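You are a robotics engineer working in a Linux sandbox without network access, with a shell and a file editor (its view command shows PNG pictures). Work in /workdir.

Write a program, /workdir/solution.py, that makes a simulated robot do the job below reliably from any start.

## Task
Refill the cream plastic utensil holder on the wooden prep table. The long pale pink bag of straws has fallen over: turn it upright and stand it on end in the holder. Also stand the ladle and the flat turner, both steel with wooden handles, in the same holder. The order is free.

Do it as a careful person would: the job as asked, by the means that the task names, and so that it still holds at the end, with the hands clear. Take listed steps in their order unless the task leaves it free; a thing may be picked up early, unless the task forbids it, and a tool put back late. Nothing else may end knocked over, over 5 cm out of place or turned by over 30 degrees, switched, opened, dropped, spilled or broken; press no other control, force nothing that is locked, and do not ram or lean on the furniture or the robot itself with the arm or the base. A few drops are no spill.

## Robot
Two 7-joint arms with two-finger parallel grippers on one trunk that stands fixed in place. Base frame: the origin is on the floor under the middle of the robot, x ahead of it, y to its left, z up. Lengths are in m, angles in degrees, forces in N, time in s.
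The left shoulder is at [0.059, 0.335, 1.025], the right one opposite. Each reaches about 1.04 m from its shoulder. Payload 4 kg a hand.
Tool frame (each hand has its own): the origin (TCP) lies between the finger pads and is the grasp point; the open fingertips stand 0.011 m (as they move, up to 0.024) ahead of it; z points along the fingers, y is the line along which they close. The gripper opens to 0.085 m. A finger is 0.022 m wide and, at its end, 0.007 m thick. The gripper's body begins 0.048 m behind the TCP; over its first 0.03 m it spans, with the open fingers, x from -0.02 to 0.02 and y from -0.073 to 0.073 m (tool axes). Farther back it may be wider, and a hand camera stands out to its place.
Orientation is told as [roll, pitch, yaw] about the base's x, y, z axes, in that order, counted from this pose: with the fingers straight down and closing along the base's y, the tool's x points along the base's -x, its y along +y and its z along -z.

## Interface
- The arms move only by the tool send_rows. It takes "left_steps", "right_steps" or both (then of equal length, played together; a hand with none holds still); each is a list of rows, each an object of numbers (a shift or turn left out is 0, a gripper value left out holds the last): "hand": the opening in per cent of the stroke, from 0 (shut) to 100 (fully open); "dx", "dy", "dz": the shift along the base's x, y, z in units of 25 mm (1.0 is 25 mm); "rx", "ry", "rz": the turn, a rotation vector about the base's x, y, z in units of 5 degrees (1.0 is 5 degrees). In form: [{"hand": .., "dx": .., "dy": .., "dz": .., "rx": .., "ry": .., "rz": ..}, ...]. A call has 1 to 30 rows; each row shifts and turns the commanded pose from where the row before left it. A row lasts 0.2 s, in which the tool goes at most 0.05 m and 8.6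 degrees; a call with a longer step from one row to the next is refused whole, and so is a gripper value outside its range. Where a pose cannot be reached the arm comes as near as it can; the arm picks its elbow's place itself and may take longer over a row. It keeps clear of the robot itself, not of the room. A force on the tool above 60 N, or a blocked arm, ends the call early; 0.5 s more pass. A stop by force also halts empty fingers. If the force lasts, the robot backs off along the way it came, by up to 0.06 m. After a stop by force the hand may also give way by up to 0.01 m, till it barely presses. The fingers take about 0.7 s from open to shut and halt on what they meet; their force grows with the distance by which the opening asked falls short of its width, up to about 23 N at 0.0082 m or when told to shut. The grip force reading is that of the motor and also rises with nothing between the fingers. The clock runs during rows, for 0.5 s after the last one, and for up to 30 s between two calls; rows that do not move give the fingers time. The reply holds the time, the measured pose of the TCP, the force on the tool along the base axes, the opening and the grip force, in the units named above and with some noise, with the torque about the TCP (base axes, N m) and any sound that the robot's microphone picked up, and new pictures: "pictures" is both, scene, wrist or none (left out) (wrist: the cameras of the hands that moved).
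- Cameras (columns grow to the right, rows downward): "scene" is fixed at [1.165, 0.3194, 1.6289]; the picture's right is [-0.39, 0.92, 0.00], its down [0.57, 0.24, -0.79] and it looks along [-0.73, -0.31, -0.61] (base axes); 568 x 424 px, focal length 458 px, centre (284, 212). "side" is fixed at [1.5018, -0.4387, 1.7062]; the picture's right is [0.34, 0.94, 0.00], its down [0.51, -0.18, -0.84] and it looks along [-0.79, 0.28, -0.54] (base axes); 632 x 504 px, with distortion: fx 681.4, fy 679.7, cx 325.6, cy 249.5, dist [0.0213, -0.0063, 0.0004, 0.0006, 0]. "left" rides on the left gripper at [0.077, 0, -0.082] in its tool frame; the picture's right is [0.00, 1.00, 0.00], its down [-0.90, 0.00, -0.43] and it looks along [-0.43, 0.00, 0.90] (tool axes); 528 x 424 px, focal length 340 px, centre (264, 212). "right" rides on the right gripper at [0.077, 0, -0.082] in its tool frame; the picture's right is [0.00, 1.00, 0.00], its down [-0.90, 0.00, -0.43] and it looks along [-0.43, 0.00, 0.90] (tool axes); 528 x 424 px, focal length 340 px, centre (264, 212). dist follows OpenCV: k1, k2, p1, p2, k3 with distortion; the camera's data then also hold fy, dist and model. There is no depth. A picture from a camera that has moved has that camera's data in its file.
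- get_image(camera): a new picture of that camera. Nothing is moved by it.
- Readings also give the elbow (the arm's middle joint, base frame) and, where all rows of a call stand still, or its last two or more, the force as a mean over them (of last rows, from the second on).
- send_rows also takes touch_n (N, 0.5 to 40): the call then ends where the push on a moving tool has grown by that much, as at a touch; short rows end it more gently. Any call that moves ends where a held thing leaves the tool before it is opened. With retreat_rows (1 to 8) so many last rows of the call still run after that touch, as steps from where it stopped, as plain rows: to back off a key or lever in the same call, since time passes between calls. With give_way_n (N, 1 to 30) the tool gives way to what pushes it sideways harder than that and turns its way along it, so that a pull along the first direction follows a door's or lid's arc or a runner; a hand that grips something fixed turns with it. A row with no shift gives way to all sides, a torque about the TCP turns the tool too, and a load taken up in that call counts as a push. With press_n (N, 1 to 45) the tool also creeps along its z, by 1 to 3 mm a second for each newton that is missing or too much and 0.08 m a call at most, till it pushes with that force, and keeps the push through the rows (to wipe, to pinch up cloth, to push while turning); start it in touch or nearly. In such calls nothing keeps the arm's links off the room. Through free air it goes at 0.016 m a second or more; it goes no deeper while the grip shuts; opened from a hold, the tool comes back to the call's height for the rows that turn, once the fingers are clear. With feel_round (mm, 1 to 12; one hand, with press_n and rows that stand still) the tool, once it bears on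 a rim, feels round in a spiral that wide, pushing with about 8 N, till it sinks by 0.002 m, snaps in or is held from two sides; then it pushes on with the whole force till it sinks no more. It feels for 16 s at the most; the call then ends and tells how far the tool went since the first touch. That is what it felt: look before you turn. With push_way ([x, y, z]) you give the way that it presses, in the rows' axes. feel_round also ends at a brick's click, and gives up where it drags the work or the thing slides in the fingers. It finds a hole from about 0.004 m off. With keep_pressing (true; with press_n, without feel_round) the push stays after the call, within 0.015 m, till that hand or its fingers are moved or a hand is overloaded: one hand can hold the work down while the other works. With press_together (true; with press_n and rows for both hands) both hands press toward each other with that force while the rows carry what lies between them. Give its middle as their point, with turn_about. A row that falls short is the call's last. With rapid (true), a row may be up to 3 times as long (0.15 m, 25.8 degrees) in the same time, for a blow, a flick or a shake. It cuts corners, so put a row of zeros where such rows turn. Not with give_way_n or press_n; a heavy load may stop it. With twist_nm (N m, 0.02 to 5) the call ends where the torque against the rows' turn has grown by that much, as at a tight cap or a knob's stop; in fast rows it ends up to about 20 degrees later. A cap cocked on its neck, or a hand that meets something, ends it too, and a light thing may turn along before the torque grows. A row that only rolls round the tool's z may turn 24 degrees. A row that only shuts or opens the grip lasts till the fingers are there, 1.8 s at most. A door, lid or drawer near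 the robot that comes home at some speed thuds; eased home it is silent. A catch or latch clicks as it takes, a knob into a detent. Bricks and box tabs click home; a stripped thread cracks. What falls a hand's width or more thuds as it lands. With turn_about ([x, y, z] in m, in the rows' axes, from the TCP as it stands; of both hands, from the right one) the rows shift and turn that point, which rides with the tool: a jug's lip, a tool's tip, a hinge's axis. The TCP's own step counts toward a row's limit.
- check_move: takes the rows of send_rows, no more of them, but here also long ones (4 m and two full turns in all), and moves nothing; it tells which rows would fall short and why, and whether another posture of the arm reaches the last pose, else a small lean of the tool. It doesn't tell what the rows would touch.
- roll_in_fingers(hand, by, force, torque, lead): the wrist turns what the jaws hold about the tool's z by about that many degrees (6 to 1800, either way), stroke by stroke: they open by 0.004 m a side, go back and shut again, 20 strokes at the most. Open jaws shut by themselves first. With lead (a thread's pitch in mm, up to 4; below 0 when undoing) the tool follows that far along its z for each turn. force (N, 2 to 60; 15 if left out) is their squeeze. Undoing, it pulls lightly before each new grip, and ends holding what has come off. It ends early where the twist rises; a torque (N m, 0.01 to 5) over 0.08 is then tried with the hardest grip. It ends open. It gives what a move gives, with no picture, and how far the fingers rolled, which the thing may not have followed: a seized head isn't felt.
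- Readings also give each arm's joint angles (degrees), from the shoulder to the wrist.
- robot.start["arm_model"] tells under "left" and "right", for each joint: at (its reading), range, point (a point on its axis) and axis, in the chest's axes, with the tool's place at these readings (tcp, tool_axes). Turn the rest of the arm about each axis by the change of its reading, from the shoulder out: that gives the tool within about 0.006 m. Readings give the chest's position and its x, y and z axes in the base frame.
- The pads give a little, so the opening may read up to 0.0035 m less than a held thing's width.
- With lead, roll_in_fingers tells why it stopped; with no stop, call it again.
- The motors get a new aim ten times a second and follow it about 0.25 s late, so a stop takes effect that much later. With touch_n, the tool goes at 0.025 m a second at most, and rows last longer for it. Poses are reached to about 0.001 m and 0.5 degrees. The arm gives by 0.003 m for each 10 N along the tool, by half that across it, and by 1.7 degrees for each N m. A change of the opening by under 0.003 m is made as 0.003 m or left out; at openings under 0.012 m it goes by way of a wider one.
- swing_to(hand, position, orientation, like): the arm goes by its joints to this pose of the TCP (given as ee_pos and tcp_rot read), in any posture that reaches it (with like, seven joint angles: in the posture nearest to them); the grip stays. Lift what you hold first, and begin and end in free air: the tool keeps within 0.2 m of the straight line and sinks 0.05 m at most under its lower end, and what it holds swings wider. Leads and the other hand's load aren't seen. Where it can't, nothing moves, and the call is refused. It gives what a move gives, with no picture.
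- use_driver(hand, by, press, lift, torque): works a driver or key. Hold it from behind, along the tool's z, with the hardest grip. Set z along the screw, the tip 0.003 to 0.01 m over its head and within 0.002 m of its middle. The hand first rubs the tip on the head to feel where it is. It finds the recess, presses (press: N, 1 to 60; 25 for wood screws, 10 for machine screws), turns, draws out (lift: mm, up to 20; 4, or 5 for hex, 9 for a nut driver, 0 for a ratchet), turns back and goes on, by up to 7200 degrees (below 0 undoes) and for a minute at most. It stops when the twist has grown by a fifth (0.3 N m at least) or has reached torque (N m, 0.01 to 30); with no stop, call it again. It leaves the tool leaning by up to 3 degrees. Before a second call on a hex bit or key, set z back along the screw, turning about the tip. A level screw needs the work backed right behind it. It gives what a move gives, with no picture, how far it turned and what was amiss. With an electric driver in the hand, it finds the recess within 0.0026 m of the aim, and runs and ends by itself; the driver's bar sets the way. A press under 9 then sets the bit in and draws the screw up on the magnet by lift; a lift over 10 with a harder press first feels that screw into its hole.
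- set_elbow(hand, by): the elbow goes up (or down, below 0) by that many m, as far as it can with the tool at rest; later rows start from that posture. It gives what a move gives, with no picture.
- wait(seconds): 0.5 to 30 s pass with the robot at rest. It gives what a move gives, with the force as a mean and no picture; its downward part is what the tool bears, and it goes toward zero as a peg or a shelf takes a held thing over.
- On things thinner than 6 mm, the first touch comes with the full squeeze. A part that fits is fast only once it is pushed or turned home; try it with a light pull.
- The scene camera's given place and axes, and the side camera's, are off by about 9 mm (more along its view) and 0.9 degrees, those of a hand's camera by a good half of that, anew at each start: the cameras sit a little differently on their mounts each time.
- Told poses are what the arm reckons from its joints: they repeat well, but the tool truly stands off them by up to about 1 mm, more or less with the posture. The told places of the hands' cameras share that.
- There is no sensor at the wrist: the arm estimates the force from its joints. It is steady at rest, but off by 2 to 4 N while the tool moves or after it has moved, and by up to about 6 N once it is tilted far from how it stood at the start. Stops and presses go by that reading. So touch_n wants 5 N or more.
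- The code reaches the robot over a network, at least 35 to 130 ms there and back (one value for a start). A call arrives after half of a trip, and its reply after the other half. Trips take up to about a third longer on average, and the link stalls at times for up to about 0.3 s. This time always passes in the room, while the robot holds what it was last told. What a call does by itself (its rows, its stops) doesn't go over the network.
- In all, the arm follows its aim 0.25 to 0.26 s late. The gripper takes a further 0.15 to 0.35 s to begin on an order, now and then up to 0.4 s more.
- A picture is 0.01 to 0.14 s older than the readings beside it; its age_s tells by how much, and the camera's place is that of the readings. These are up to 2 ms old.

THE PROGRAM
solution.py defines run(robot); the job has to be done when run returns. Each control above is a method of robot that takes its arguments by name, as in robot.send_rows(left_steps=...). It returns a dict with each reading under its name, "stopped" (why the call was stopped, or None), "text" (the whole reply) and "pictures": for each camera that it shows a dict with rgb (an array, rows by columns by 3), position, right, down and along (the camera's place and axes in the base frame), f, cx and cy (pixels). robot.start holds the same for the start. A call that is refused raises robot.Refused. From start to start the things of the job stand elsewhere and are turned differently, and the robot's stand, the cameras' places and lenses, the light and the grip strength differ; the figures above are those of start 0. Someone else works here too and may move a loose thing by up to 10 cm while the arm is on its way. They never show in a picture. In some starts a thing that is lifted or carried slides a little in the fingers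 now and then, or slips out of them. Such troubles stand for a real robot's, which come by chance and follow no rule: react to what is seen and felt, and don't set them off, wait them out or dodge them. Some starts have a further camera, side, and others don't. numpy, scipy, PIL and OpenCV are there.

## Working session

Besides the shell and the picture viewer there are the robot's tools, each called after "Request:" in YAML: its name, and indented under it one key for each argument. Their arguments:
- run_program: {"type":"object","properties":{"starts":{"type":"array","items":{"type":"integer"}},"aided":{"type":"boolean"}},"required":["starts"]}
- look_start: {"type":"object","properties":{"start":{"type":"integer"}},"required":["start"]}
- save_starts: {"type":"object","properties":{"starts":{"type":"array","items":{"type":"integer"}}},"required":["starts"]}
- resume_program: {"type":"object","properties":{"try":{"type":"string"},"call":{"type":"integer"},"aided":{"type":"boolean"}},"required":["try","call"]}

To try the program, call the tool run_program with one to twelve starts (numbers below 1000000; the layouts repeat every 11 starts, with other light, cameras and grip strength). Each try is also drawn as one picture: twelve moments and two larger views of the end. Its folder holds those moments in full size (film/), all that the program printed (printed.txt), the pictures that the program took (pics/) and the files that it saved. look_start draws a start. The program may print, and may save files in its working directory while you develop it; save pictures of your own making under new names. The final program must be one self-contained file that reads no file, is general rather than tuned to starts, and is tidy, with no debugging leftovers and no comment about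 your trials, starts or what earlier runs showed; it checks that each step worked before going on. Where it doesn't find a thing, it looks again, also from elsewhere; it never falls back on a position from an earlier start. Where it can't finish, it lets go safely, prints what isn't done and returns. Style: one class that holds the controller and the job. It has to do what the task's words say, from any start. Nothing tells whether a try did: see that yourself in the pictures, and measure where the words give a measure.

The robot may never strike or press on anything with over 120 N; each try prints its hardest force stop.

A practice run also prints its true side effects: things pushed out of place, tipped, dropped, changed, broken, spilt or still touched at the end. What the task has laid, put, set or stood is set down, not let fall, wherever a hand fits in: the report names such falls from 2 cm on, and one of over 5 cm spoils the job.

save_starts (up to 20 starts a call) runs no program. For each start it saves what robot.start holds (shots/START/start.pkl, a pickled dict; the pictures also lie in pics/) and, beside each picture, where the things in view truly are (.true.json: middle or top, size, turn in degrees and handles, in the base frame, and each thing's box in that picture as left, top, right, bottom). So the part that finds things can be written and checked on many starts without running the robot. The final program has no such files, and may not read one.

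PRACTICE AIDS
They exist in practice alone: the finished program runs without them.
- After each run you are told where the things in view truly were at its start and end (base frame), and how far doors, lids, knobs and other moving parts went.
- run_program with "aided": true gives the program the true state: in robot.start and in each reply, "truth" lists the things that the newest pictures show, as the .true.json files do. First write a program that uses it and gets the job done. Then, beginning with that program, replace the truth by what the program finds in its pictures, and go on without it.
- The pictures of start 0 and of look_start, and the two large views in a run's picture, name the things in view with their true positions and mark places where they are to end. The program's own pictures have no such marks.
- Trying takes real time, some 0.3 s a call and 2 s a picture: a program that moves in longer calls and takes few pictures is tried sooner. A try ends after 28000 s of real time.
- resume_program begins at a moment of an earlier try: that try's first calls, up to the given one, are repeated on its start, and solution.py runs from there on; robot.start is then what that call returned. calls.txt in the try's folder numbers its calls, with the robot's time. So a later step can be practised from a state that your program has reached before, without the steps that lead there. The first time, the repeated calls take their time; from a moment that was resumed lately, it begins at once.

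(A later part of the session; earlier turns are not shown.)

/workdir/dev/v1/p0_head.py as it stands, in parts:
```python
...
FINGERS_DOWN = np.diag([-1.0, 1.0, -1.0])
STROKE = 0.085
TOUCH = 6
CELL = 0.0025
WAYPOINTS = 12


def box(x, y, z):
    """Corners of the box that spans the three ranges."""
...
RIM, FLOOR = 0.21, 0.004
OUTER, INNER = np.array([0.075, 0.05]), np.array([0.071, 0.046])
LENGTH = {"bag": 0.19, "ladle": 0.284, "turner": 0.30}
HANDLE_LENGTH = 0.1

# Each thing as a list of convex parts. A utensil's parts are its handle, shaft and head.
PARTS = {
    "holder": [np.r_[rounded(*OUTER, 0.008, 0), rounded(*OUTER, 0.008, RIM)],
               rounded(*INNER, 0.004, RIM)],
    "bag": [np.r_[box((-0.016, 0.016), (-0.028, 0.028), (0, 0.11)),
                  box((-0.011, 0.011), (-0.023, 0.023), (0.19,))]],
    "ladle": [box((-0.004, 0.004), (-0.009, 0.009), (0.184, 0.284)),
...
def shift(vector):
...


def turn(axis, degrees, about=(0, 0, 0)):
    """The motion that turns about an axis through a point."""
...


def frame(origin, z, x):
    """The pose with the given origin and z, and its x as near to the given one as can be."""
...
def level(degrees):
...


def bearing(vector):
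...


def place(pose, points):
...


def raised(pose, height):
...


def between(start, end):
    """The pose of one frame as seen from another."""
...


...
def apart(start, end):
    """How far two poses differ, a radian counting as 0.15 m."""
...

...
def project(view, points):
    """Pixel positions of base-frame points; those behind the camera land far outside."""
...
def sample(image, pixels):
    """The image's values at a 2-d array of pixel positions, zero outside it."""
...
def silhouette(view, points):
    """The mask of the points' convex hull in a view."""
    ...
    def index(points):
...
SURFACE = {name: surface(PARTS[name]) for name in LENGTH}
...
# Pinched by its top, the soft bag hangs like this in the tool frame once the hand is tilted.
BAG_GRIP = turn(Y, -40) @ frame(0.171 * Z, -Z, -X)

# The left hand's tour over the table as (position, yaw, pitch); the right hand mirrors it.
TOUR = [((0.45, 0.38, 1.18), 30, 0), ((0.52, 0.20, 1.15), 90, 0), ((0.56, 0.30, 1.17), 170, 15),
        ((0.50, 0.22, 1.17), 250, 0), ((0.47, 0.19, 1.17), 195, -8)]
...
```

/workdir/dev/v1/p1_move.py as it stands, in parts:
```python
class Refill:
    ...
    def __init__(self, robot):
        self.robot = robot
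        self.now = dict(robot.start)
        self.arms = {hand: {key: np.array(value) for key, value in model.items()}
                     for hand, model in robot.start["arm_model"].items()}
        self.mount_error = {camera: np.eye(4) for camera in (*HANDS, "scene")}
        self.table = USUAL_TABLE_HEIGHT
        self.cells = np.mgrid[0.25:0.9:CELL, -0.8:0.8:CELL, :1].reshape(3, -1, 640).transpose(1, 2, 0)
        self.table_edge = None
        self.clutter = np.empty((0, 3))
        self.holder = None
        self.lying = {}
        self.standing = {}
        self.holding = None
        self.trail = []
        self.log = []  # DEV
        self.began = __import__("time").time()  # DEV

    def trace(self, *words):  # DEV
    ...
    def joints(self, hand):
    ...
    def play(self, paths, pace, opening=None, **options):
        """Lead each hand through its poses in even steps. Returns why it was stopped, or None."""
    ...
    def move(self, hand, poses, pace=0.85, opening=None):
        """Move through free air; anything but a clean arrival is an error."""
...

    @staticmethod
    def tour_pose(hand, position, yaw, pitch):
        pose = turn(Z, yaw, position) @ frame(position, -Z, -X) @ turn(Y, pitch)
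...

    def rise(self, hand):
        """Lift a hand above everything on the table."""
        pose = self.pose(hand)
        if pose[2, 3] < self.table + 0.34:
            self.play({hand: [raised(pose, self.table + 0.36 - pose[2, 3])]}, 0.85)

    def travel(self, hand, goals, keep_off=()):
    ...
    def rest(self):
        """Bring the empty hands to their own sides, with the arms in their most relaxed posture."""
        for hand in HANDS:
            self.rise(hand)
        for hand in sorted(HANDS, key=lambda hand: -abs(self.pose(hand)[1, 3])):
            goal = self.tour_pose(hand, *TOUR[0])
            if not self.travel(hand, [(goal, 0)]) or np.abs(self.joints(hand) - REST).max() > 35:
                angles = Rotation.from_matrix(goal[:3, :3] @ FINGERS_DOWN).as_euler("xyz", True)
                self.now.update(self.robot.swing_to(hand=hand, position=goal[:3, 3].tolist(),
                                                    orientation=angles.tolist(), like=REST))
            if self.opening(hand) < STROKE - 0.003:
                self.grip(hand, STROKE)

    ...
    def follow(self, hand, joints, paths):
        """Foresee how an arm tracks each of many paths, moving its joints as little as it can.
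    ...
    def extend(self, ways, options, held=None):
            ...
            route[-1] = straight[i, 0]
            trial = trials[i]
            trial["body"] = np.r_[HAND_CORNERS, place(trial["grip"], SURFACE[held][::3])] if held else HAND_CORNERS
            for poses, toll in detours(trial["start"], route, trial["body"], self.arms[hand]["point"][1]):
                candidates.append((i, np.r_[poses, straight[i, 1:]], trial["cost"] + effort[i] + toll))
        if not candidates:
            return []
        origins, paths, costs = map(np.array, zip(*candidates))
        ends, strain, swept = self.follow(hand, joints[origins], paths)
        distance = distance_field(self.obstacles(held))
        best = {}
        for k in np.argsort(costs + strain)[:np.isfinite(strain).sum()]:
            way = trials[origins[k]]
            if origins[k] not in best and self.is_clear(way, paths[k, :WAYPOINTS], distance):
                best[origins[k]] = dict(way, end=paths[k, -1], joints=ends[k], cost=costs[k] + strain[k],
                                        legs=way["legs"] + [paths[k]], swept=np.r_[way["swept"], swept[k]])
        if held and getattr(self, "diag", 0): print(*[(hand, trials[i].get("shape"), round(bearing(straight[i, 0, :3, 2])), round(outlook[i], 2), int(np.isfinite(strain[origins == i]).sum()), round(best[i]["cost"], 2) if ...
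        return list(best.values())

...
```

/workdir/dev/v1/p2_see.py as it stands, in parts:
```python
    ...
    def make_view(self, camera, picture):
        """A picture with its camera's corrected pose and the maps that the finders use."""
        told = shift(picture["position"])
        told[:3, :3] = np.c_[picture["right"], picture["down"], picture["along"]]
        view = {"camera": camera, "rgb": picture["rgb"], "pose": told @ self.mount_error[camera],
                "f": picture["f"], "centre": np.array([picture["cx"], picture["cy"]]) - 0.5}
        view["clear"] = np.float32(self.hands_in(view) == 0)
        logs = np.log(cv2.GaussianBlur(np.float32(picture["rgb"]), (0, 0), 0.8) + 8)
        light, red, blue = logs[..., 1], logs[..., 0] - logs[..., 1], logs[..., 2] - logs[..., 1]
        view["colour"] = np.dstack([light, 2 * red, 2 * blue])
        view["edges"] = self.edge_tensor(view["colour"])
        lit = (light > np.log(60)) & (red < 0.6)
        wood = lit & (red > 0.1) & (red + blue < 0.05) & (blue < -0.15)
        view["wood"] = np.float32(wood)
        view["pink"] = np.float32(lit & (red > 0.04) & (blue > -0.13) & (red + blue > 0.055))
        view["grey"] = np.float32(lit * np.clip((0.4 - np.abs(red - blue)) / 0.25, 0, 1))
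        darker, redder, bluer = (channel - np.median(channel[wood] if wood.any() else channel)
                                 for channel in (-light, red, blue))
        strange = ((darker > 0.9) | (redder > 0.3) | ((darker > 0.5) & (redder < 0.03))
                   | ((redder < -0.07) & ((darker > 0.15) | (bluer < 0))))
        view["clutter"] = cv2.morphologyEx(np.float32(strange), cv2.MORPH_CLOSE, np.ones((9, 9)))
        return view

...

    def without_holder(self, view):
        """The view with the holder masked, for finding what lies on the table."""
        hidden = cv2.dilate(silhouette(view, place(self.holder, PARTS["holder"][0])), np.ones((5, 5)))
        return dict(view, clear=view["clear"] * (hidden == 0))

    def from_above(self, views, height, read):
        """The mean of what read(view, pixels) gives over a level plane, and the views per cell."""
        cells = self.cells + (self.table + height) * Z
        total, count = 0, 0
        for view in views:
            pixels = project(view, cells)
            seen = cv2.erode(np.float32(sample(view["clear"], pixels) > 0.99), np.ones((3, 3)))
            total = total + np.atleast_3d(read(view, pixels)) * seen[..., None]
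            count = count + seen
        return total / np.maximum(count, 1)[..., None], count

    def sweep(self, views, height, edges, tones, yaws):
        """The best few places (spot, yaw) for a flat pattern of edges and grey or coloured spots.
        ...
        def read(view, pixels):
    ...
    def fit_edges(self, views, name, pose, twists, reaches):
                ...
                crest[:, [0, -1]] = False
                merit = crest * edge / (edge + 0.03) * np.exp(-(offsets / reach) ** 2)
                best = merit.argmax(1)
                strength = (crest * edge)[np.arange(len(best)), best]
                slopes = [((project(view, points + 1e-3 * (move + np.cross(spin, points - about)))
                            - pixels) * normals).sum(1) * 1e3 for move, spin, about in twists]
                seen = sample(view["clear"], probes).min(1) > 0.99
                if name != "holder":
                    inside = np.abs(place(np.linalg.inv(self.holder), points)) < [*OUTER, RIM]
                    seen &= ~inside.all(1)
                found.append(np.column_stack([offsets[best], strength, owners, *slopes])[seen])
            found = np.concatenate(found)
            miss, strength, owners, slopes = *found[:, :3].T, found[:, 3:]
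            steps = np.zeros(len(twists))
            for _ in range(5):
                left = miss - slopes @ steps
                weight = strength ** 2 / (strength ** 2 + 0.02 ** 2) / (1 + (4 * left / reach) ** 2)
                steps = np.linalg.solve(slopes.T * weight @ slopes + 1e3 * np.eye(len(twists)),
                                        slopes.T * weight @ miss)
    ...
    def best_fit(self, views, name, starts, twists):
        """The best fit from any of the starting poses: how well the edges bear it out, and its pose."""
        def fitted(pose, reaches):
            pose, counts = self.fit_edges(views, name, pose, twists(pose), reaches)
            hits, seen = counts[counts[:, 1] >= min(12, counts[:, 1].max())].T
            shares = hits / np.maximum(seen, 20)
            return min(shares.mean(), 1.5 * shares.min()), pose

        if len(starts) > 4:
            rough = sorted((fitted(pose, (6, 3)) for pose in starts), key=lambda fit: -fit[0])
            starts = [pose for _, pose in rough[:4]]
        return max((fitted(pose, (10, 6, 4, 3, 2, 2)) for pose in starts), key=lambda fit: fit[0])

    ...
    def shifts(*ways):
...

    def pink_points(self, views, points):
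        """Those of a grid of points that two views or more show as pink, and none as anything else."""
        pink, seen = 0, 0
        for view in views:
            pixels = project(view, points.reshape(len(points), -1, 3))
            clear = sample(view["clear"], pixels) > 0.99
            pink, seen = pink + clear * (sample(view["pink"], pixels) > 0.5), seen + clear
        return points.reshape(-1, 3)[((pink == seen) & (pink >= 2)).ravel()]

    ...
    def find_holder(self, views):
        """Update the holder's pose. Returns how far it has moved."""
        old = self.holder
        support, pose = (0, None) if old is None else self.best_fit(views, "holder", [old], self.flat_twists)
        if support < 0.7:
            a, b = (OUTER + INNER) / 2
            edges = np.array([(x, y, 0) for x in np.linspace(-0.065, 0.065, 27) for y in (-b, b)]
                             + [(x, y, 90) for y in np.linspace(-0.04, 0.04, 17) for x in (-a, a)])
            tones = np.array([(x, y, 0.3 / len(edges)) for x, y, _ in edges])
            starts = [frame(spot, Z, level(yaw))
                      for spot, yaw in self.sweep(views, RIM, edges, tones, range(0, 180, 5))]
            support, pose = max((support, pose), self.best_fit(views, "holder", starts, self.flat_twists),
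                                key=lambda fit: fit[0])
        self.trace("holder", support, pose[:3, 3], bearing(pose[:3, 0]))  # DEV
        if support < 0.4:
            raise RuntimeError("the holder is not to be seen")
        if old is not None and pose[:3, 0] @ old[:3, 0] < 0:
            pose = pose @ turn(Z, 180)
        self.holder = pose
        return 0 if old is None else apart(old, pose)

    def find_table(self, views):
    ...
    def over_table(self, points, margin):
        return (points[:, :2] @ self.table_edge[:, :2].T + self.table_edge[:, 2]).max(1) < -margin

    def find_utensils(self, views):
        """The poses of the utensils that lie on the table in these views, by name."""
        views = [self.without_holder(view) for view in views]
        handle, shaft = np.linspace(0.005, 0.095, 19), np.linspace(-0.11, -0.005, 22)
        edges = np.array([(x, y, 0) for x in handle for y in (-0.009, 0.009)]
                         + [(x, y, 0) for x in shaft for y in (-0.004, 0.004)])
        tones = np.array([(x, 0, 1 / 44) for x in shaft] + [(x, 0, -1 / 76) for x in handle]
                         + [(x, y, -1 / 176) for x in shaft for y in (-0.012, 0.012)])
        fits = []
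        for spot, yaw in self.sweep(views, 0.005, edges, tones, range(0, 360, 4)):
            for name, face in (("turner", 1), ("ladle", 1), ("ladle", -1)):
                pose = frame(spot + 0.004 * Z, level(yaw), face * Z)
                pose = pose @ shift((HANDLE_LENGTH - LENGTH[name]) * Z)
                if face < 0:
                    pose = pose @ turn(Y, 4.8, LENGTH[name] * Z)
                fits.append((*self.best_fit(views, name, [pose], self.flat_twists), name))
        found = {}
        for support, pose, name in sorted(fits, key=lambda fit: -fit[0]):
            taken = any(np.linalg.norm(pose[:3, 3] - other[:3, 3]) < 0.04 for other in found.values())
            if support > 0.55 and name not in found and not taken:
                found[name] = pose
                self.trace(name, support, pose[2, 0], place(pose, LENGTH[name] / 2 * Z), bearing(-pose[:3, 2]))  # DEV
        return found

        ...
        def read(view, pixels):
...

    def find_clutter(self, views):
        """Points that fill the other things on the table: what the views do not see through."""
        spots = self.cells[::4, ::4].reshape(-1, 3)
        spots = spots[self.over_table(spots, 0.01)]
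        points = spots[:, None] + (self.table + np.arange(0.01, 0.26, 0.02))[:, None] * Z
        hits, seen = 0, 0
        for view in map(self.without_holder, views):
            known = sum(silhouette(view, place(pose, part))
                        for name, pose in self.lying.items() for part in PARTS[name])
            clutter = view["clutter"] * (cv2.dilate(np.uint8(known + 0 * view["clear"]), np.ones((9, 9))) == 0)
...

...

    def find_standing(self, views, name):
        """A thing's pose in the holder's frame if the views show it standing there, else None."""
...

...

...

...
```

```bash
cd /workdir/dev; ls . ..; for f in rp.py tplan.py fake.py tp.sh t2.py tsee.py hist.py show.py; do echo "--- $f"; cat $f; done
```

```text
.:
base.py
build.py
cal.py
col.py
fake.py
g.py
hist.py
kin.py
m.png
m1.png
m_a.png
m_b.png
m_c.png
meas.py
mont.py
montage.py
o0.png
o2.png
o4.png
o5.png
o6.png
o9.png
p0_cart.bak
p0_head.py
p1_cart.bak
p1_move.py
p2_see.py
p3_plan.py
p4_job.py
reach.py
rp.py
show.py
t1.py
t2.py
t3.py
t4.py
t5.py
t6.py
tmask.py
tp.sh
tplan.py
tsee.py
v1
views.py
views_005_6.pkl

..:
dev
pics
runs
shots
solution.py
start0
--- rp.py
"""replay helpers"""
import pickle,glob,numpy as np,types,build,cv2
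G={}; exec(build.source('dev'),G); globals().update({k:v for k,v in G.items() if not k.startswith('__')})
np.set_printoptions(precision=3,suppress=True,linewidth=200)
def load(run):
    D=pickle.load(open(glob.glob(f'/workdir/runs/{run}')[0]+'/log.pkl','rb'))
    r=types.SimpleNamespace(start=D['start']); j=Refill(r); j.mount_error=D['mount']; j.table=D['table']; j.clutter=D['clutter']; j.table_edge=D['edge']
    return j,D['log']
def view(j,e):
    j.now.update(e['st']); j.holder=e['holder'] if e['holder'] is not None else j.holder
    return j.make_view(e['cam'],e['pic'])
def draw(v,name,pose,im=None,col=(0,255,0),sc=2):
    if im is None:
        im=(v['rgb'][:,:,::-1]*(0.5+0.5*v['clear'][...,None])).astype(np.uint8); im=cv2.resize(im,None,fx=sc,fy=sc,interpolation=cv2.INTER_CUBIC)
    for p in project(v,Refill.outline(v,name,pose)[0]): cv2.circle(im,(int((p[0]+.5)*sc),int((p[1]+.5)*sc)),1,col,-1)
    return im
--- tplan.py
from fake import *
import traceback
def setup(s,verbose):
    j=make(s,verbose); T=truth(s); P=true_poses(T)
    j.holder=P.pop('holder'); j.lying=P; j.clutter=true_clutter(T)
    edge=j.holder[0,3]-0.09 if 0 else 0.40
    j.table_edge=spatial.ConvexHull(np.array([[edge,-.7],[edge,.7],[1.2,.7],[1.2,-.7]])).equations
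    j.look=lambda c:None; j.look_again=lambda n,h:0; j.find_holder=lambda v:0
    j.find_in_hand=lambda v,n,h,g:g; j.bag_offset=lambda h,v:0*Z; j.find_bag_in_air=lambda v,c:np.empty((0,3))
    j.check_standing=lambda n,v:True
    def look_in():
        j.make_view=None
        j.look=lambda h:{'pose':j.pose(h)@CAMERA_MOUNT}
        v=Refill.look_into_holder(j); j.look=lambda c:None
        if len(v)<2: print('   only',len(v),'views into the holder')
        return v
    j.look_into_holder=look_in
    choose=j.choose; why=[]
    for fn in ('post_watcher','in_reach'):
        def wrap(f,fn):
            def g(*a):
                r=f(*a)
                if not r and sys._getframe(1).f_code.co_name=='choose': why.append(fn[3])
                return r
            return g
        setattr(j,fn,wrap(getattr(j,fn),fn))
    def ch(ways):
        name=j.cur
        why.clear(); w=choose(ways)
        print('  ',name,len(ways),{k:why.count(k) for k in why} or '',None if w is None else (w['hand'],round(float(w['cost']),2),w.get('shape'),'head',round(bearing(w['end'][:3,2])),'tilt',round(np.degrees(np.arccos(-w['end'][2,2]))),(w['slot'][:3,3] if 'slot' in w else place(w['laid'],LENGTH[name]/2*Z)-place(j.lying[name],LENGTH[name]/2*Z)).round(3).tolist(),w['slot'][:3,2].round(2).tolist() if 'slot' in w else round(bearing(w['laid'][:3,2])-bearing(j.lying[name][:3,2]))))
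        if w and 'slot' in w: print('        watch',j.pose(OTHER[w['hand']])[:3,3].round(2),j.pose(OTHER[w['hand']])[:3,2].round(1),round(abs(np.cross(Z,j.pose(OTHER[w['hand']])[:3,1])@w['end'][:3,1]),2))
        return w
    j.choose=ch
    return j
def job(j):
    j.rest()
    for position,yaw,pitch in TOUR[1:]: j.play({h:[j.tour_pose(h,position,yaw,pitch)] for h in HANDS},0.9)
    for n in LENGTH:
        j.cur=n
        for k in range(3):
            if n in j.lying:
                try: j.put_in(n)
                except RuntimeError as e: print('   TROUBLE',n,e); j.holding=None; j.rest(); break
    j.rest()
if __name__=='__main__':
    for s in map(int,sys.argv[1:]):
        t=time.process_time(); print('start',s); j=setup(s,len(sys.argv)==2); job(j)
        print('   clock',round(j.now['clock']),'cpu',round(time.process_time()-t,1),'checks',j.robot.checks,list(j.standing))
--- fake.py
"""Offline helpers: load the dev build, a kinematic fake robot, truth poses."""
import pickle, json, sys, time, glob
sys.path.insert(0,'/workdir/dev'); import build
exec(build.source('dev'))
class Refused(Exception): pass
class Fake:
    Refused=Refused
    def __init__(self,s):
        self.start=pickle.load(open(f'/workdir/shots/{s}/start.pkl','rb')); self.calls=0; self.checks=0
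    def _go(self,hand,rows):
        j=self.job; pose=j.pose(hand); path=[]; op=j.opening(hand)
        for r in rows:
            new=shift(pose[:3,3]+0.025*np.array([r.get(k,0) for k in ('dx','dy','dz')]))
            new[:3,:3]=Rotation.from_rotvec(np.radians(5)*np.array([r.get(k,0.) for k in ('rx','ry','rz')])).as_matrix()@pose[:3,:3]
            path.append(new); pose=new
            if 'hand' in r: op=r['hand']/100*STROKE
        q,room,_=j.follow(hand,j.joints(hand)[None],np.array(path)[None])
        return q[0],(-1 if np.linalg.norm(_[0,5::6]-np.array(path)[:,:3,3],axis=1).max()>0.003 else 1),pose,op
    def check_move(self,**k):
        self.checks+=1
        (key,rows),=k.items()
        assert len(rows)<=30
        return {'text':'fall short' if self._go(key[:-6],rows)[1]<0 else 'ok'}
    def state(self,hand,q):
        T=self.job.chain(hand,q[None])[2]; p=T[:,:3,3]; R=T[:,:3,:3]
        return {hand+'_ee_pos':p[0],hand+'_tcp_rot':Rotation.from_matrix(R[0]@FINGERS_DOWN).as_euler('xyz',True),hand+'_joint angles':q}
    def send_rows(self,**k):
        out={'stopped':None}
        for hand in HANDS:
            if hand+'_steps' in k:
                rows=k[hand+'_steps']; assert len(rows)<=30
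                for r in rows:
                    assert np.linalg.norm([r.get(a,0) for a in ('dx','dy','dz')])<=2.0001 and np.linalg.norm([r.get(a,0) for a in ('rx','ry','rz')])<=1.72,r
                q,room,pose,op=self._go(hand,rows)
                if room<0: print('   ROOM<0',hand,q.round())
                if op==0: op=0.002 if self.job.cur=='bag' else 0.018
                out.update(self.state(hand,q)); out[hand+'_opening']=op
        out['clock']=self.job.now['clock']+0.2*len(rows)+0.7
        return out
    def swing_to(self,hand,position,orientation,like):
        g=shift(position); g[:3,:3]=Rotation.from_euler('xyz',orientation,degrees=True).as_matrix()@FINGERS_DOWN
        q=self.job.follow(hand,np.array([like],float),np.array([[g,g,g]]))[0][0]
        return dict(self.state(hand,q),clock=self.job.now['clock']+np.abs(q-self.job.joints(hand)).max()/20)
def truth(s):
    T={}
    for f in sorted(glob.glob(f'/workdir/shots/{s}/pics/*.true.json')):
        for t in json.load(open(f))['things']: T[t['name']]=t
    return T
def true_poses(T):
    P={}
    h=T['utensil holder']; P['holder']=frame(np.r_[h['centre'][:2],0.78],Z,level(h['yaw']))
    for n in ('ladle','turner'):
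        t=T[n]; a=-level(t['yaw']); P[n]=frame(np.r_[t['centre'][:2],0.784]-LENGTH[n]/2*a,a,Z)
    t=T['straw bag']; a=level(t['yaw']-90); P['bag']=frame(np.r_[t['centre'][:2],0.795]-0.095*a,a,Z)
    return P
def true_clutter(T):
    bag=np.array(T['straw bag']['centre']); c=bag-0.175*level(T['straw bag']['yaw']-90)
    g=np.mgrid[-.065:.065:0.01,-.065:.065:0.01,.79:.99:0.02].reshape(3,-1).T; g=g[np.hypot(g[:,0],g[:,1])<.064]+[c[0],c[1],0]
    m=np.mgrid[.68:.8:0.01,-.36:-.14:0.01,.79:.88:0.02].reshape(3,-1).T
    b=np.mgrid[.68:.8:0.01,-.08:.55:0.01,.79:.82:0.02].reshape(3,-1).T
    return np.r_[g,m,b]
def make(s,verbose=False):
    r=Fake(s); j=Refill(r); r.job=j
    if not verbose: j.trace=lambda *a:None
    return j
--- tp.sh
python3 tplan.py 0 1 2 3 4 5 > /tmp/a.txt 2>&1 & python3 tplan.py 6 7 8 9 10 > /tmp/b.txt 2>&1; wait; cat /tmp/a.txt /tmp/b.txt | tr -d "',"
--- t2.py
from rp import *
import re,sys
for run in sys.argv[1:]:
    j,L=load(run)
    ways=[eval(re.search(r'\(.*\)',l).group(0)) for l in open(f'/workdir/runs/{run}/trace.txt') if ' way ' in l and '(' in l]
    sh=dict(zip(('bag','ladle','turner'),ways))
    idx=[(i,e['holding'][0],sh[e['holding'][0]][1]) for i,e in enumerate(L) if e['by']=='aim' and e['holding'][1]==e['cam'] and e['holding'][0]!='bag']
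    for i,name,tilt in idx:
        v=view(j,L[i-1]); hand=L[i]['cam']
        ly=frame(np.array([.5,0,.784]),X,Z); grip=between(j.grasp(name,ly,0.035,tilt,1),ly)
        for ang,sl in ((0,0),(7,0.004),(-20,-0.01)):
            g=turn(Y,ang,0.018*Z)@grip@shift(sl*Z)
            r=j.find_in_hand([v],name,hand,g)
            print('   ->',None if r is None else (between(grip,r)[:3,3],np.degrees(difference(grip,r)[1][1]).round(1)))
--- tsee.py
from fake import *
for s in map(int,sys.argv[1:]):
    L=pickle.load(open(f'../runs/005_start{s}/log.pkl','rb')); j=make(s,len(sys.argv)==2); T=truth(s)
    j.hands_in_=j.hands_in
    t0=time.time(); V=[]
    for e in L:
        j.now['left_ee_pos']=[0,5,0]; j.now['right_ee_pos']=[0,-5,0]
        V.append(j.make_view(e['cam'],e['pic']))
    for h in HANDS: j.calibrate(h,[v for v in V if v['camera']==h])
    t1=time.time(); j.find_holder(V); j.find_table(V); t2=time.time()
    U=j.find_utensils(V); t3=time.time(); U['bag']=j.find_bag(V); j.lying={n:p for n,p in U.items() if p is not None}; C=j.find_clutter(V); t4=time.time()
    P=true_poses(T)
    print(s,len(V),'holder',((j.holder[:2,3]-T['utensil holder']['centre'][:2])*1000).round(1),round((bearing(j.holder[:3,0])-T['utensil holder']['yaw']+90)%180-90,1),'z',j.table.round(4),np.diff([t0,t1,t2,t3,t4]).round(1),len(C))
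    for n,p in U.items():
        if p is None: print('    ',n,None); continue
        top=shift(LENGTH[n]*Z); print('    ',n,(between(P[n]@top,p@top)[:3,3]*1000).round(1),round((bearing(p[:3,2])-bearing(P[n][:3,2])+180)%360-180,1),p[2,0].round(2))
    im=(j.from_above(V,0,lambda v,px:np.float32(sample(v['rgb'],px)))[0]).astype(np.uint8).copy()
    for p in C[np.argsort(C[:,2])]:
        k=int((p[2]-0.78)/0.25*255); cv2.circle(im,(int((p[1]+0.8)/CELL),int((p[0]-0.25)/CELL)),1,(0,k,255-k),-1)
    im[~j.over_table(j.cells.reshape(-1,3),0).reshape(im.shape[:2])]//=2
    cv2.imwrite(f'o{s}.png',im[:,:,::-1])
--- hist.py
"""hist.py run...: true poses in the holder's frame, when they change"""
import pickle,sys,numpy as np,glob
for run in sys.argv[1:]:
  for d in sorted(glob.glob(f'/workdir/runs/{run}'),key=lambda d:(len(d),d)):
    L=pickle.load(open(d+'/log.pkl','rb'))['log']; H=None; last={}; print('--',d.split('/')[-1])
    for i,e in enumerate(L):
        T={t['name']:t for t in e['truth'] or []}
        if 'utensil holder' in T: H=T['utensil holder']
        if H is None or e['holder'] is None: continue
        a=np.radians(H['yaw']); R=np.array([[np.cos(a),np.sin(a),0],[-np.sin(a),np.cos(a),0],[0,0,1]])
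        if R[0]@e['holder'][:3,0]<0: R[:2]*=-1
        f=lambda p: R@(np.array(p)-[*H['centre'][:2],.784]); mm=lambda p: ' '.join('%d'%round(1000*x) for x in p)
        out=[]
        for n in ('straw bag','ladle','turner'):
            if n not in T: continue
            t=T[n]; c=f(t['centre'])
            if np.abs(c[:2]).max()>0.09 or c[2]>0.2: continue
            if n in last and np.abs(last[n]-c).max()<0.006: continue
            last[n]=c
            if n=='straw bag': out.append(f"bag c[{mm(c)}] top{round(1000*(t['top_z']-.784))} "+'|'.join(mm(f(p)) for p in t['corners']))
            else:
                y,tl=np.radians([t['yaw'],t['tilt']]); ax=R@np.array([-np.cos(y)*np.cos(tl),-np.sin(y)*np.cos(tl),np.sin(tl)]); h=t['size'][0]/2
                out.append(f"{n} c[{mm(c)}] foot[{mm(c-h*ax)}] top[{mm(c+h*ax)}] lean{abs(90-t['tilt'])}")
        if out: print(i,round(e['st']['clock']),'; '.join(out))
--- show.py
"""show.py run ncols scale idx...   (no idx: list the looks with truth)"""
import pickle,sys,cv2,numpy as np,glob
d=glob.glob(f'/workdir/runs/{sys.argv[1]}')[0]; D=pickle.load(open(d+'/log.pkl','rb')); L=D['log']
if len(sys.argv)==2:
    last={}
    for i,e in enumerate(L):
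        out=[]
        for t in e['truth'] or []:
            if t['name'] in('ladle','turner','straw bag','utensil holder'):
                k=(tuple(t['centre']),t.get('yaw'),t.get('tilt'),tuple(t.get('foot_top_z',())))
                if last.get(t['name'])!=k: out.append(f"{t['name'][:6]} {t['centre']} y{t.get('yaw')} t{t.get('tilt')} {t.get('foot_top_z')}".replace(', ',' '))
                last[t['name']]=k
        if out or e['by']!='tour': print(i,round(e['st']['clock']),e['cam'],e['by'][:9],*out)
else:
    n=int(sys.argv[2]); sc=float(sys.argv[3]); ims=[]
    for i in map(int,sys.argv[4:]):
        im=cv2.resize(L[i]['pic']['rgb'][:,:,::-1],(int(528*sc),int(424*sc)),interpolation=cv2.INTER_AREA if sc<1 else cv2.INTER_CUBIC).copy(); cv2.putText(im,f"{i} {L[i]['cam']}",(4,16),0,0.55,(0,0,255),2); ims.append(im)
    while len(ims)%n: ims.append(0*ims[0])
    cv2.imwrite('/workdir/dev/m.png',np.vstack([np.hstack(ims[k:k+n]) for k in range(0,len(ims),n)]))
```

```bash
cd /workdir/dev; ls -lt --time-style=full-iso *.py | head -12; for f in tmask.py t6.py t5.py t4.py; do echo "--- $f"; cat $f; done; ls /tmp/bash_jobs.*/ | wc -l
```

```text
-rw-r--r-- 1 agent agent   546 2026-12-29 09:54:38.435282635 +0000 t6.py
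-rw-r--r-- 1 agent agent  1365 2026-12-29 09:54:23.478821796 +0000 t5.py
-rw-r--r-- 1 agent agent  1323 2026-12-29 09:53:44.861555405 +0000 t4.py
-rw-r--r-- 1 agent agent   766 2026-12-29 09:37:05.395238220 +0000 t3.py
-rw-r--r-- 1 agent agent  1523 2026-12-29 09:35:15.050866537 +0000 hist.py
-rw-r--r-- 1 agent agent   833 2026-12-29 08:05:01.090762923 +0000 t2.py
-rw-r--r-- 1 agent agent 11630 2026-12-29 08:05:01.079420315 +0000 p4_job.py
-rw-r--r-- 1 agent agent  8713 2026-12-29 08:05:01.079205355 +0000 p3_plan.py
-rw-r--r-- 1 agent agent 23873 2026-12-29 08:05:01.078833765 +0000 p2_see.py
-rw-r--r-- 1 agent agent  1186 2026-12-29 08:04:42.499004430 +0000 t1.py
-rw-r--r-- 1 agent agent   996 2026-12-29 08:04:42.491004430 +0000 rp.py
-rw-r--r-- 1 agent agent  1250 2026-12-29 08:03:04.685147864 +0000 show.py
--- tmask.py
from fake import *
s=int(sys.argv[1]); key=sys.argv[2]
L=pickle.load(open(f'../runs/005_start{s}/log.pkl','rb')); j=make(s); ims=[]
for e in L:
    if e['cam']!='right': continue
    j.now['left_ee_pos']=[0,5,0]; j.now['right_ee_pos']=[0,-5,0]
    v=j.make_view(e['cam'],e['pic']); im=v['rgb'].copy(); m=v[key]*v['clear']>0.5; im[m]=im[m]*0.5+[0,0,127]; im[v['clear']==0]//=2; ims.append(im)
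cv2.imwrite('m.png',np.vstack([np.hstack(ims[:3]),np.hstack(ims[3:6])])[:,:,::-1])
--- t6.py
from rp import *
for run in ('011_start16','011_start8','011_start9'):
    j,L=load(run)
    for cam in ('right','left'):
        o=[]
        for e in L:
            if e['cam']!=cam: continue
            v=view(j,e); c=v['colour']*np.float32([1,.5,.5]); w=(v['wood']>0)&(v['rgb'][...,0]<245)
            o.append([*np.median(c[w],0),w.mean()])
        o=np.array(o); print(run,cam,'light',np.percentile(o[:,0],[0,50,100]),'red',np.percentile(o[:,1],[0,25,50,75,100]),'blue',np.percentile(o[:,2],[0,25,50,75,100]),'share',o[:,3].min().round(2))
--- t5.py
from rp import *
import json
R=[]
for s in list(range(20))+list(range(900,940)):
    st=pickle.load(open(f'/workdir/shots/{s}/start.pkl','rb')); j=Refill(types.SimpleNamespace(start=st))
    for cam in ('right','scene'):
        v=j.make_view(cam,st['pictures'][cam]); T=json.load(open(f'/workdir/shots/{s}/pics/000_{cam}.true.json'))
        T=T if isinstance(T,list) else T.get('things',T)
        b=[t for t in T if t['name']=='straw bag']
        if not b: continue
        c=v['colour']*np.float32([1,.5,.5]); w=(v['wood']>0)&(v['rgb'][...,0]<245); med=np.median(c[w],0)
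        ax=level(b[0]['yaw']-90); out=[]
        for k in (-0.04,0.06):
            p=project(v,np.array(b[0]['centre'])+k*ax+0.008*Z).astype(int)
            r=5 if cam=='right' else 1
            out.append(np.median(c[p[1]-r:p[1]+r+1,p[0]-r:p[0]+r+1].reshape(-1,3),0))
        R.append((cam,s,*med,*out[0],*out[1]))
for cam in ('right','scene'):
    a=np.array([r[1:] for r in R if r[0]==cam]); a=a[np.isfinite(a).all(1)]; q=[0,5,25,50,75,95,100]; print(cam,len(a))
    for n,o in (('foot',4),('top',7)):
        red,blue=a[:,o+1],a[:,o+2]; rb,bb=red-a[:,2]+.23,blue-a[:,3]-.36
        print(n,'raw red',np.percentile(red,q),'blue',np.percentile(blue,q),'m',np.percentile(red+blue,q))
        print(n,'bal red',np.percentile(rb,q),'blue',np.percentile(bb,q),'m',np.percentile(rb+bb,q))
--- t4.py
from rp import *
import json,os
tiles=[];rows=[]
for s in list(range(20))+list(range(900,940)):
    st=pickle.load(open(f'/workdir/shots/{s}/start.pkl','rb')); j=Refill(types.SimpleNamespace(start=st))
    for cam in ('right','left','scene'):
        v=j.make_view(cam,st['pictures'][cam]); T=json.load(open(f'/workdir/shots/{s}/pics/000_{cam}.true.json'))
        T=T if isinstance(T,list) else T.get('things',T)
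        w=v['wood']>0; med=np.median(v['rgb'][w],0)
        rows.append((cam,s,*med,(v['rgb'].min(2)>250).mean()))
        b=[t for t in T if t['name']=='straw bag']
        if cam=='right' and b:
            c=project(v,np.array(b[0]['centre']))
            t=cv2.getRectSubPix(v['rgb'][:,:,::-1].copy(),(150,110),tuple(map(float,c))); cv2.putText(t,str(s),(2,12),0,.45,(255,0,0),1); tiles.append(t)
for cam in ('right','left','scene'):
    a=np.array([r[1:] for r in rows if r[0]==cam]); print(cam,'wood G pct',np.percentile(a[:,2],[0,10,50,90,100]),'R/G',np.percentile(np.log(a[:,1]/a[:,2]),[0,10,50,90,100]),'B/G',np.percentile(np.log(a[:,3]/a[:,2]),[0,10,50,90,100]),'bright:',a[np.argsort(-a[:,2])[:7],0].astype(int),'dark:',a[np.argsort(a[:,2])[:4],0].astype(int))
while len(tiles)%10: tiles.append(0*tiles[0])
cv2.imwrite('m.png',np.vstack([np.hstack(tiles[k:k+10]) for k in range(0,len(tiles),10)]))
1
```

```bash
cd /workdir/dev; cat > ed.py <<'EOF'
def edit(path,*pairs):
    s=open(path).read()
    for a,b in pairs:
        if s.count(a)!=1: print('!! MISS',s.count(a),path,a[:70]); continue
        s=s.replace(a,b)
    open(path,'w').write(s)
EOF
python3 - <<'EOF'
from ed import edit
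edit('p0_head.py',
('''HANDLE_LENGTH = 0.1
''','''HANDLE_LENGTH = 0.1
UTENSILS = ("ladle", "turner")
LYING_FACES = (("turner", 1), ("ladle", 1), ("ladle", -1))
'''),
('''STROKE = 0.085
''','''STROKE = 0.085
EMPTY = 0.0008
'''),
('''BAG_GRIP = turn(Y, -40) @ frame(0.171 * Z, -Z, -X)
''','''BAG_GRIP = turn(Y, -40) @ frame(0.171 * Z, -Z, -X)
# Above the rim the hand keeps the bag nearer to the mouth's middle, and may tilt further.
BAG_ENTRY = shift([-0.025, 0, -0.017]) @ turn(Y, 12)
'''))
edit('p1_move.py',
('''        self.lying = {}
        self.standing = {}
''','''        self.lying = {}
        self.inside = {}
        self.straws = np.empty((0, 3))
        self.standing = set()
        self.grasps_tried = []
        self.blocked = []
'''),
('''    def rise(self, hand):
        """Lift a hand above everything on the table."""
        pose = self.pose(hand)
        if pose[2, 3] < self.table + 0.34:
            self.play({hand: [raised(pose, self.table + 0.36 - pose[2, 3])]}, 0.85)
''','''    def rise(self, hand, height):
        """Lift a hand straight up to a height above the table, unless it is there already."""
        pose = self.pose(hand)
        if pose[2, 3] < self.table + height - 0.02:
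            self.play({hand: [raised(pose, self.table + height - pose[2, 3])]}, 0.85)
'''),
('''            self.rise(hand)
''','''            self.rise(hand, 0.36)
'''),
('''                angles = Rotation.from_matrix(goal[:3, :3] @ FINGERS_DOWN)''','''                self.rise(hand, 0.36 if apart(self.pose(hand), goal) < 0.03 else 0.46)
                angles = Rotation.from_matrix(goal[:3, :3] @ FINGERS_DOWN)'''),
('''        ends, strain, swept = self.follow(hand, joints[origins], paths)
''','''        ends, strain, swept = self.follow(hand, joints[origins], paths)
        if held:
            grips = np.array([trials[i]["grip"] for i in origins])
            costs = costs + self.harm_of_drop(held, paths @ grips[:, None])
'''),
('''    @staticmethod
    def is_clear(''','''    def harm_of_drop(self, name, paths):
        """For rows of a held thing's poses, a cost for passing over the floor or over other things."""
        middles = (paths @ [0, 0, LENGTH[name] / 2, 1])[..., :2]
        costs = 1.5 * ~self.over_table(middles, 0.02)
        if len(self.clutter):
            costs = costs + 0.7 * (spatial.cKDTree(self.clutter[:, :2]).query(middles)[0] < 0.03)
        return costs.mean(1) + 0.2 * costs.max(1)

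    @staticmethod
    def is_clear('''))
EOF
```

```text
(no output)
```

```bash
cd /workdir/dev; python3 - <<'EOF'
from ed import edit
s=open('p2_see.py').read()
def cut(a,b): 
    i=s.index(a); return s[i:s.index(b,i)] if b else s[i:]
edit('p2_see.py',
(cut('''        lit = (light > np.log(60))''','''        view["grey"]'''),
'''        lit, blown = (light > np.log(60)) & (red < 0.6), logs[..., 0] > np.log(255)
        wood = lit & ((red > 0.1) | blown) & (red + blue < 0.05) & (blue < -0.15)
        tint = np.median(np.r_[red[wood & ~blown], np.full(2000, WOOD_RED)]) - WOOD_RED
        pink = lit & (red - tint > 0.04) & (blue > -0.13) & (red - tint + blue > 0.06)
        view["wood"], view["pink"] = np.float32(wood), np.float32(pink)
        view["pale"] = np.float32(pink | (blown & (blue > -0.05)))
'''),
(cut('''    def without_holder(''','''    def from_above'''),
'''    @staticmethod
    def without(view, parts):
        """The view with some convex parts masked."""
        hidden = np.zeros(view["clear"].shape, np.uint8)
        for part in parts:
            hidden |= silhouette(view, part)
        return dict(view, clear=view["clear"] * (cv2.dilate(hidden, np.ones((5, 5))) == 0))

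    def without_holder(self, view):
        return self.without(view, [place(self.holder, PARTS["holder"][0])])

    def in_sight(self, view, points):
        """Which of the points are outside the holder, or to be seen through its mouth."""
        local = place(np.linalg.inv(self.holder), points)
        rays = between(self.holder, view["pose"])[:3, 3] - local
        at_rim = local + rays * (RIM - local[..., 2:]) / np.maximum(rays[..., 2:], 1e-3)
        within = (np.abs(local) < [*OUTER, RIM]).all(-1)
        return ~within | (np.abs(at_rim[..., :2]) < INNER - 0.002).all(-1)

'''),
('''                    inside = np.abs(place(np.linalg.inv(self.holder), points)) < [*OUTER, RIM]
                    seen &= ~inside.all(1)
''','''                    deep = np.abs(place(np.linalg.inv(self.holder), points)) < [*OUTER, RIM / 2]
                    seen &= self.in_sight(view, points) & ~deep.all(1)
'''),
('''            return min(shares.mean(), 1.5 * shares.min()), pose

        if len(starts) > 4:
            rough = sorted((fitted(pose, (6, 3)) for pose in starts), key=lambda fit: -fit[0])
            starts = [pose for _, pose in rough[:4]]
''','''            return min(shares.mean(), 1.5 * shares.min(), hits.sum() / 40), pose

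        if len(starts) > 6:
            rough = sorted((fitted(pose, (8, 4, 2)) for pose in starts), key=lambda fit: -fit[0])
            starts = [pose for _, pose in rough[:6]]
'''),
('''    def pink_points(self''','''    def free_twists(self, pose):
        """All the ways in which a thing can move."""
        return self.shifts(X, Y, Z) + [(0 * Z, axis, place(pose, 0.15 * Z)) for axis in (X, Y, Z)]

    def pink_points(self'''),
('''        pink, seen = 0, 0
        for view in views:
            pixels = project(view, points.reshape(len(points), -1, 3))
            clear = sample(view["clear"], pixels) > 0.99
''','''        points, pink, seen = points.reshape(len(points), -1, 3), 0, 0
        for view in views:
            pixels = project(view, points)
            clear = (sample(view["clear"], pixels) > 0.99) & self.in_sight(view, points)
'''),
('''        return points.reshape(-1, 3)[((pink == seen) & (pink >= 2)).ravel()]''','''        return points[(pink == seen) & (pink >= 2)]'''),
('''        """Update the holder's pose. Returns how far it has moved."""''',
'''        """Update the holder's pose, unless few views merely bear it out. Returns how far it has moved."""'''),
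('''        self.holder = pose
        return 0 if old is None else apart(old, pose)
''','''        moved = np.inf if old is None else apart(old, pose)
        if len(views) > 2 or moved > MOVED:
            self.holder = pose
        return moved
'''),
('''        return (points[:, :2] @ self.table_edge[:, :2].T + self.table_edge[:, 2]).max(1) < -margin''',
'''        return (points[..., :2] @ self.table_edge[:, :2].T + self.table_edge[:, 2]).max(-1) < -margin'''),
(cut('''    def find_utensils(''','''    def find_clutter'''),
'''    def utensil_fits(self, views, height):
        """Fits (support, pose, name) to whatever looks like a handle and shaft at a given height."""
        handle, shaft = np.linspace(0.005, 0.095, 19), np.linspace(-0.11, -0.005, 22)
        edges = np.array([(x, y, 0) for x in handle for y in (-0.009, 0.009)]
                         + [(x, y, 0) for x in shaft for y in (-0.004, 0.004)])
        tones = np.array([(x, 0, 1 / 44) for x in shaft] + [(x, 0, -1 / 76) for x in handle]
                         + [(x, y, -1 / 176) for x in shaft for y in (-0.012, 0.012)])
        places = self.sweep(views, height, edges, tones, range(0, 360, 4))
        for (spot, yaw), (name, face) in itertools.product(places, LYING_FACES):
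            pose = frame(spot + (height - 0.001) * Z, level(yaw), face * Z)
            pose = pose @ shift((HANDLE_LENGTH - LENGTH[name]) * Z)
            if face < 0:
                pose = pose @ turn(Y, 4.8, LENGTH[name] * Z)
            support, pose = self.best_fit(views, name, [pose], self.flat_twists)
            yield support, pose, name
            if 0.15 < support < 0.8:
                support, pose = self.best_fit(views, name, [pose], self.free_twists)
                if place(pose, SURFACE[name])[:, 2].min() > self.table - 0.005:
                    yield support - 0.08, pose, name

    def find_utensils(self, views, wanted):
        """The poses of the utensils that lie on the table, or on something low, by name."""
        views, fits, found = [self.without_holder(view) for view in views], [], {}
        for height in (0.005, 0.017, 0.03):
            if set(wanted) <= set(found):
                break
            fits, found = fits + list(self.utensil_fits(views, height)), {}
            for support, pose, name in sorted(fits, key=lambda fit: -fit[0]):
                taken = any(np.linalg.norm((pose - other)[:3, 3]) < 0.04 for other in found.values())
                if support > 0.55 and name not in found and not taken:
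                    found[name] = pose
                    self.trace(name, support, pose[2, 0], place(pose, LENGTH[name] / 2 * Z), bearing(-pose[:3, 2]))  # DEV
        return found

    def find_bag(self, views, guess=None):
        """The pose of the bag lying on the table, or None. Its empty, paler end is the top.

        With a guess, a part of the bag will do, and the guess stands in for a top that is hidden.
        """
        def read(view, pixels):
            pale = sample(view["pale"], pixels)
            pinkness = sample(view["colour"], pixels)[..., 1:].sum(2).clip(0)
            return np.dstack([pale, pale * (0.03 + pinkness)])

        maps, count = self.from_above([self.without_holder(view) for view in views], 0.018, read)
        mask = ndimage.binary_closing((maps[..., 0] > 0.5) & self.over_table(self.cells, 0))
        labels = ndimage.label(ndimage.binary_opening(mask, iterations=2))[0]
        shortest = 0.14 if guess is None else 0.06
        for label in np.argsort(-np.bincount(labels.ravel())[1:])[:5] + 1:
            spots = self.cells[labels == label] + (self.table + 0.015) * Z
            along = np.linalg.svd(spots - spots.mean(0), full_matrices=False)[2][0]
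            run = spots @ along
            low, high = np.percentile(run, [0.5, 99.5])
            fuller = np.average(run, weights=maps[labels == label][:, 1]) - (low + high) / 2
            if shortest < high - low < 0.23 and 0.025 < len(spots) * CELL ** 2 / (high - low) < 0.08:
                if (-fuller if guess is None else along @ guess[:3, 2]) < 0:
                    along, run, high = -along, -run, -low
                top = spots[run > high - 0.04].mean(0)
                top += (high + 0.012 - top @ along) * along
                around_top = np.linalg.norm((self.cells - top)[..., :2], axis=2) < 0.012
                if guess is not None and not count[around_top].all():
                    top += ((place(guess, LENGTH["bag"] * Z) - top) @ along) * along
                self.trace("bag", np.ptp(run), fuller, top - 0.095 * along, bearing(along))  # DEV
                return frame(top - LENGTH["bag"] * along, along, Z)
        return None

'''),
(cut('''    def find_standing(''',None),
'''    def find_bag_inside(self, views):
        """Points in the holder's frame that fill the bag, as far as the views show it in there."""
        stems = [place(self.holder @ pose, part) for name, pose in self.inside.items()
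                 for part in PARTS[name][:2]]
        grid = np.mgrid[-0.068:0.069:0.004, -0.044:0.045:0.004, 0.03:0.2:0.006].transpose(1, 2, 3, 0)
        points = self.pink_points([self.without(view, stems) for view in views], place(self.holder, grid))
        return place(np.linalg.inv(self.holder), points)

    def find_utensil_inside(self, views, name):
        """A utensil's pose in the holder's frame if the views show it standing there, else None."""
        def twists(pose):
            top = place(pose, (LENGTH[name] - 0.04) * Z)
            return self.shifts(X, Y) + [(0 * Z, axis, top) for axis in (X, Y, pose[:3, 2])]

        def fitted(starts):
            starts = [self.holder @ pose for pose in starts if self.is_free(name, pose)]
            support, pose = self.best_fit(views, name, starts, twists) if starts else (0, self.holder)
            pose = between(self.holder, pose)
            return support * self.is_free(name, pose), pose

        support, pose = fitted([self.inside[name]] if name in self.inside else [])
        if support < 0.6:
            rim = SURFACE["holder"][SURFACE["holder"][:, 2] > RIM - 0.001][::2] * [0.88, 0.82, 1]
            feet = [np.array([x, y, FLOOR]) for x in (-0.035, 0, 0.035) for y in (-0.018, 0.018)]
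            starts = [frame(foot, spot - foot, spot / [3, 1, np.inf]) for spot in rim for foot in feet]
            support, pose = max((support, pose), fitted(starts), key=lambda fit: fit[0])
        self.trace(name, "in holder", support, pose[:3, 3], pose[:3, 2])  # DEV
        return pose if support > 0.45 else None

    def is_free(self, name, pose):
        """Whether a utensil's pose is in the holder, and not that of the other one seen in there."""
        handle = place(pose, 0.25 * Z)
        return (np.abs(pose[:2, 3]) < INNER + 0.01).all() and all(
            np.linalg.norm(place(self.inside[other], 0.25 * Z) - handle) > 0.008
            for other in self.standing if other not in (name, "bag"))
'''))
edit('p0_head.py',('''WAYPOINTS = 12
''','''WAYPOINTS = 12
MOVED = 0.01
WOOD_RED = 0.22
'''))
EOF
```

```text
(no output)
```

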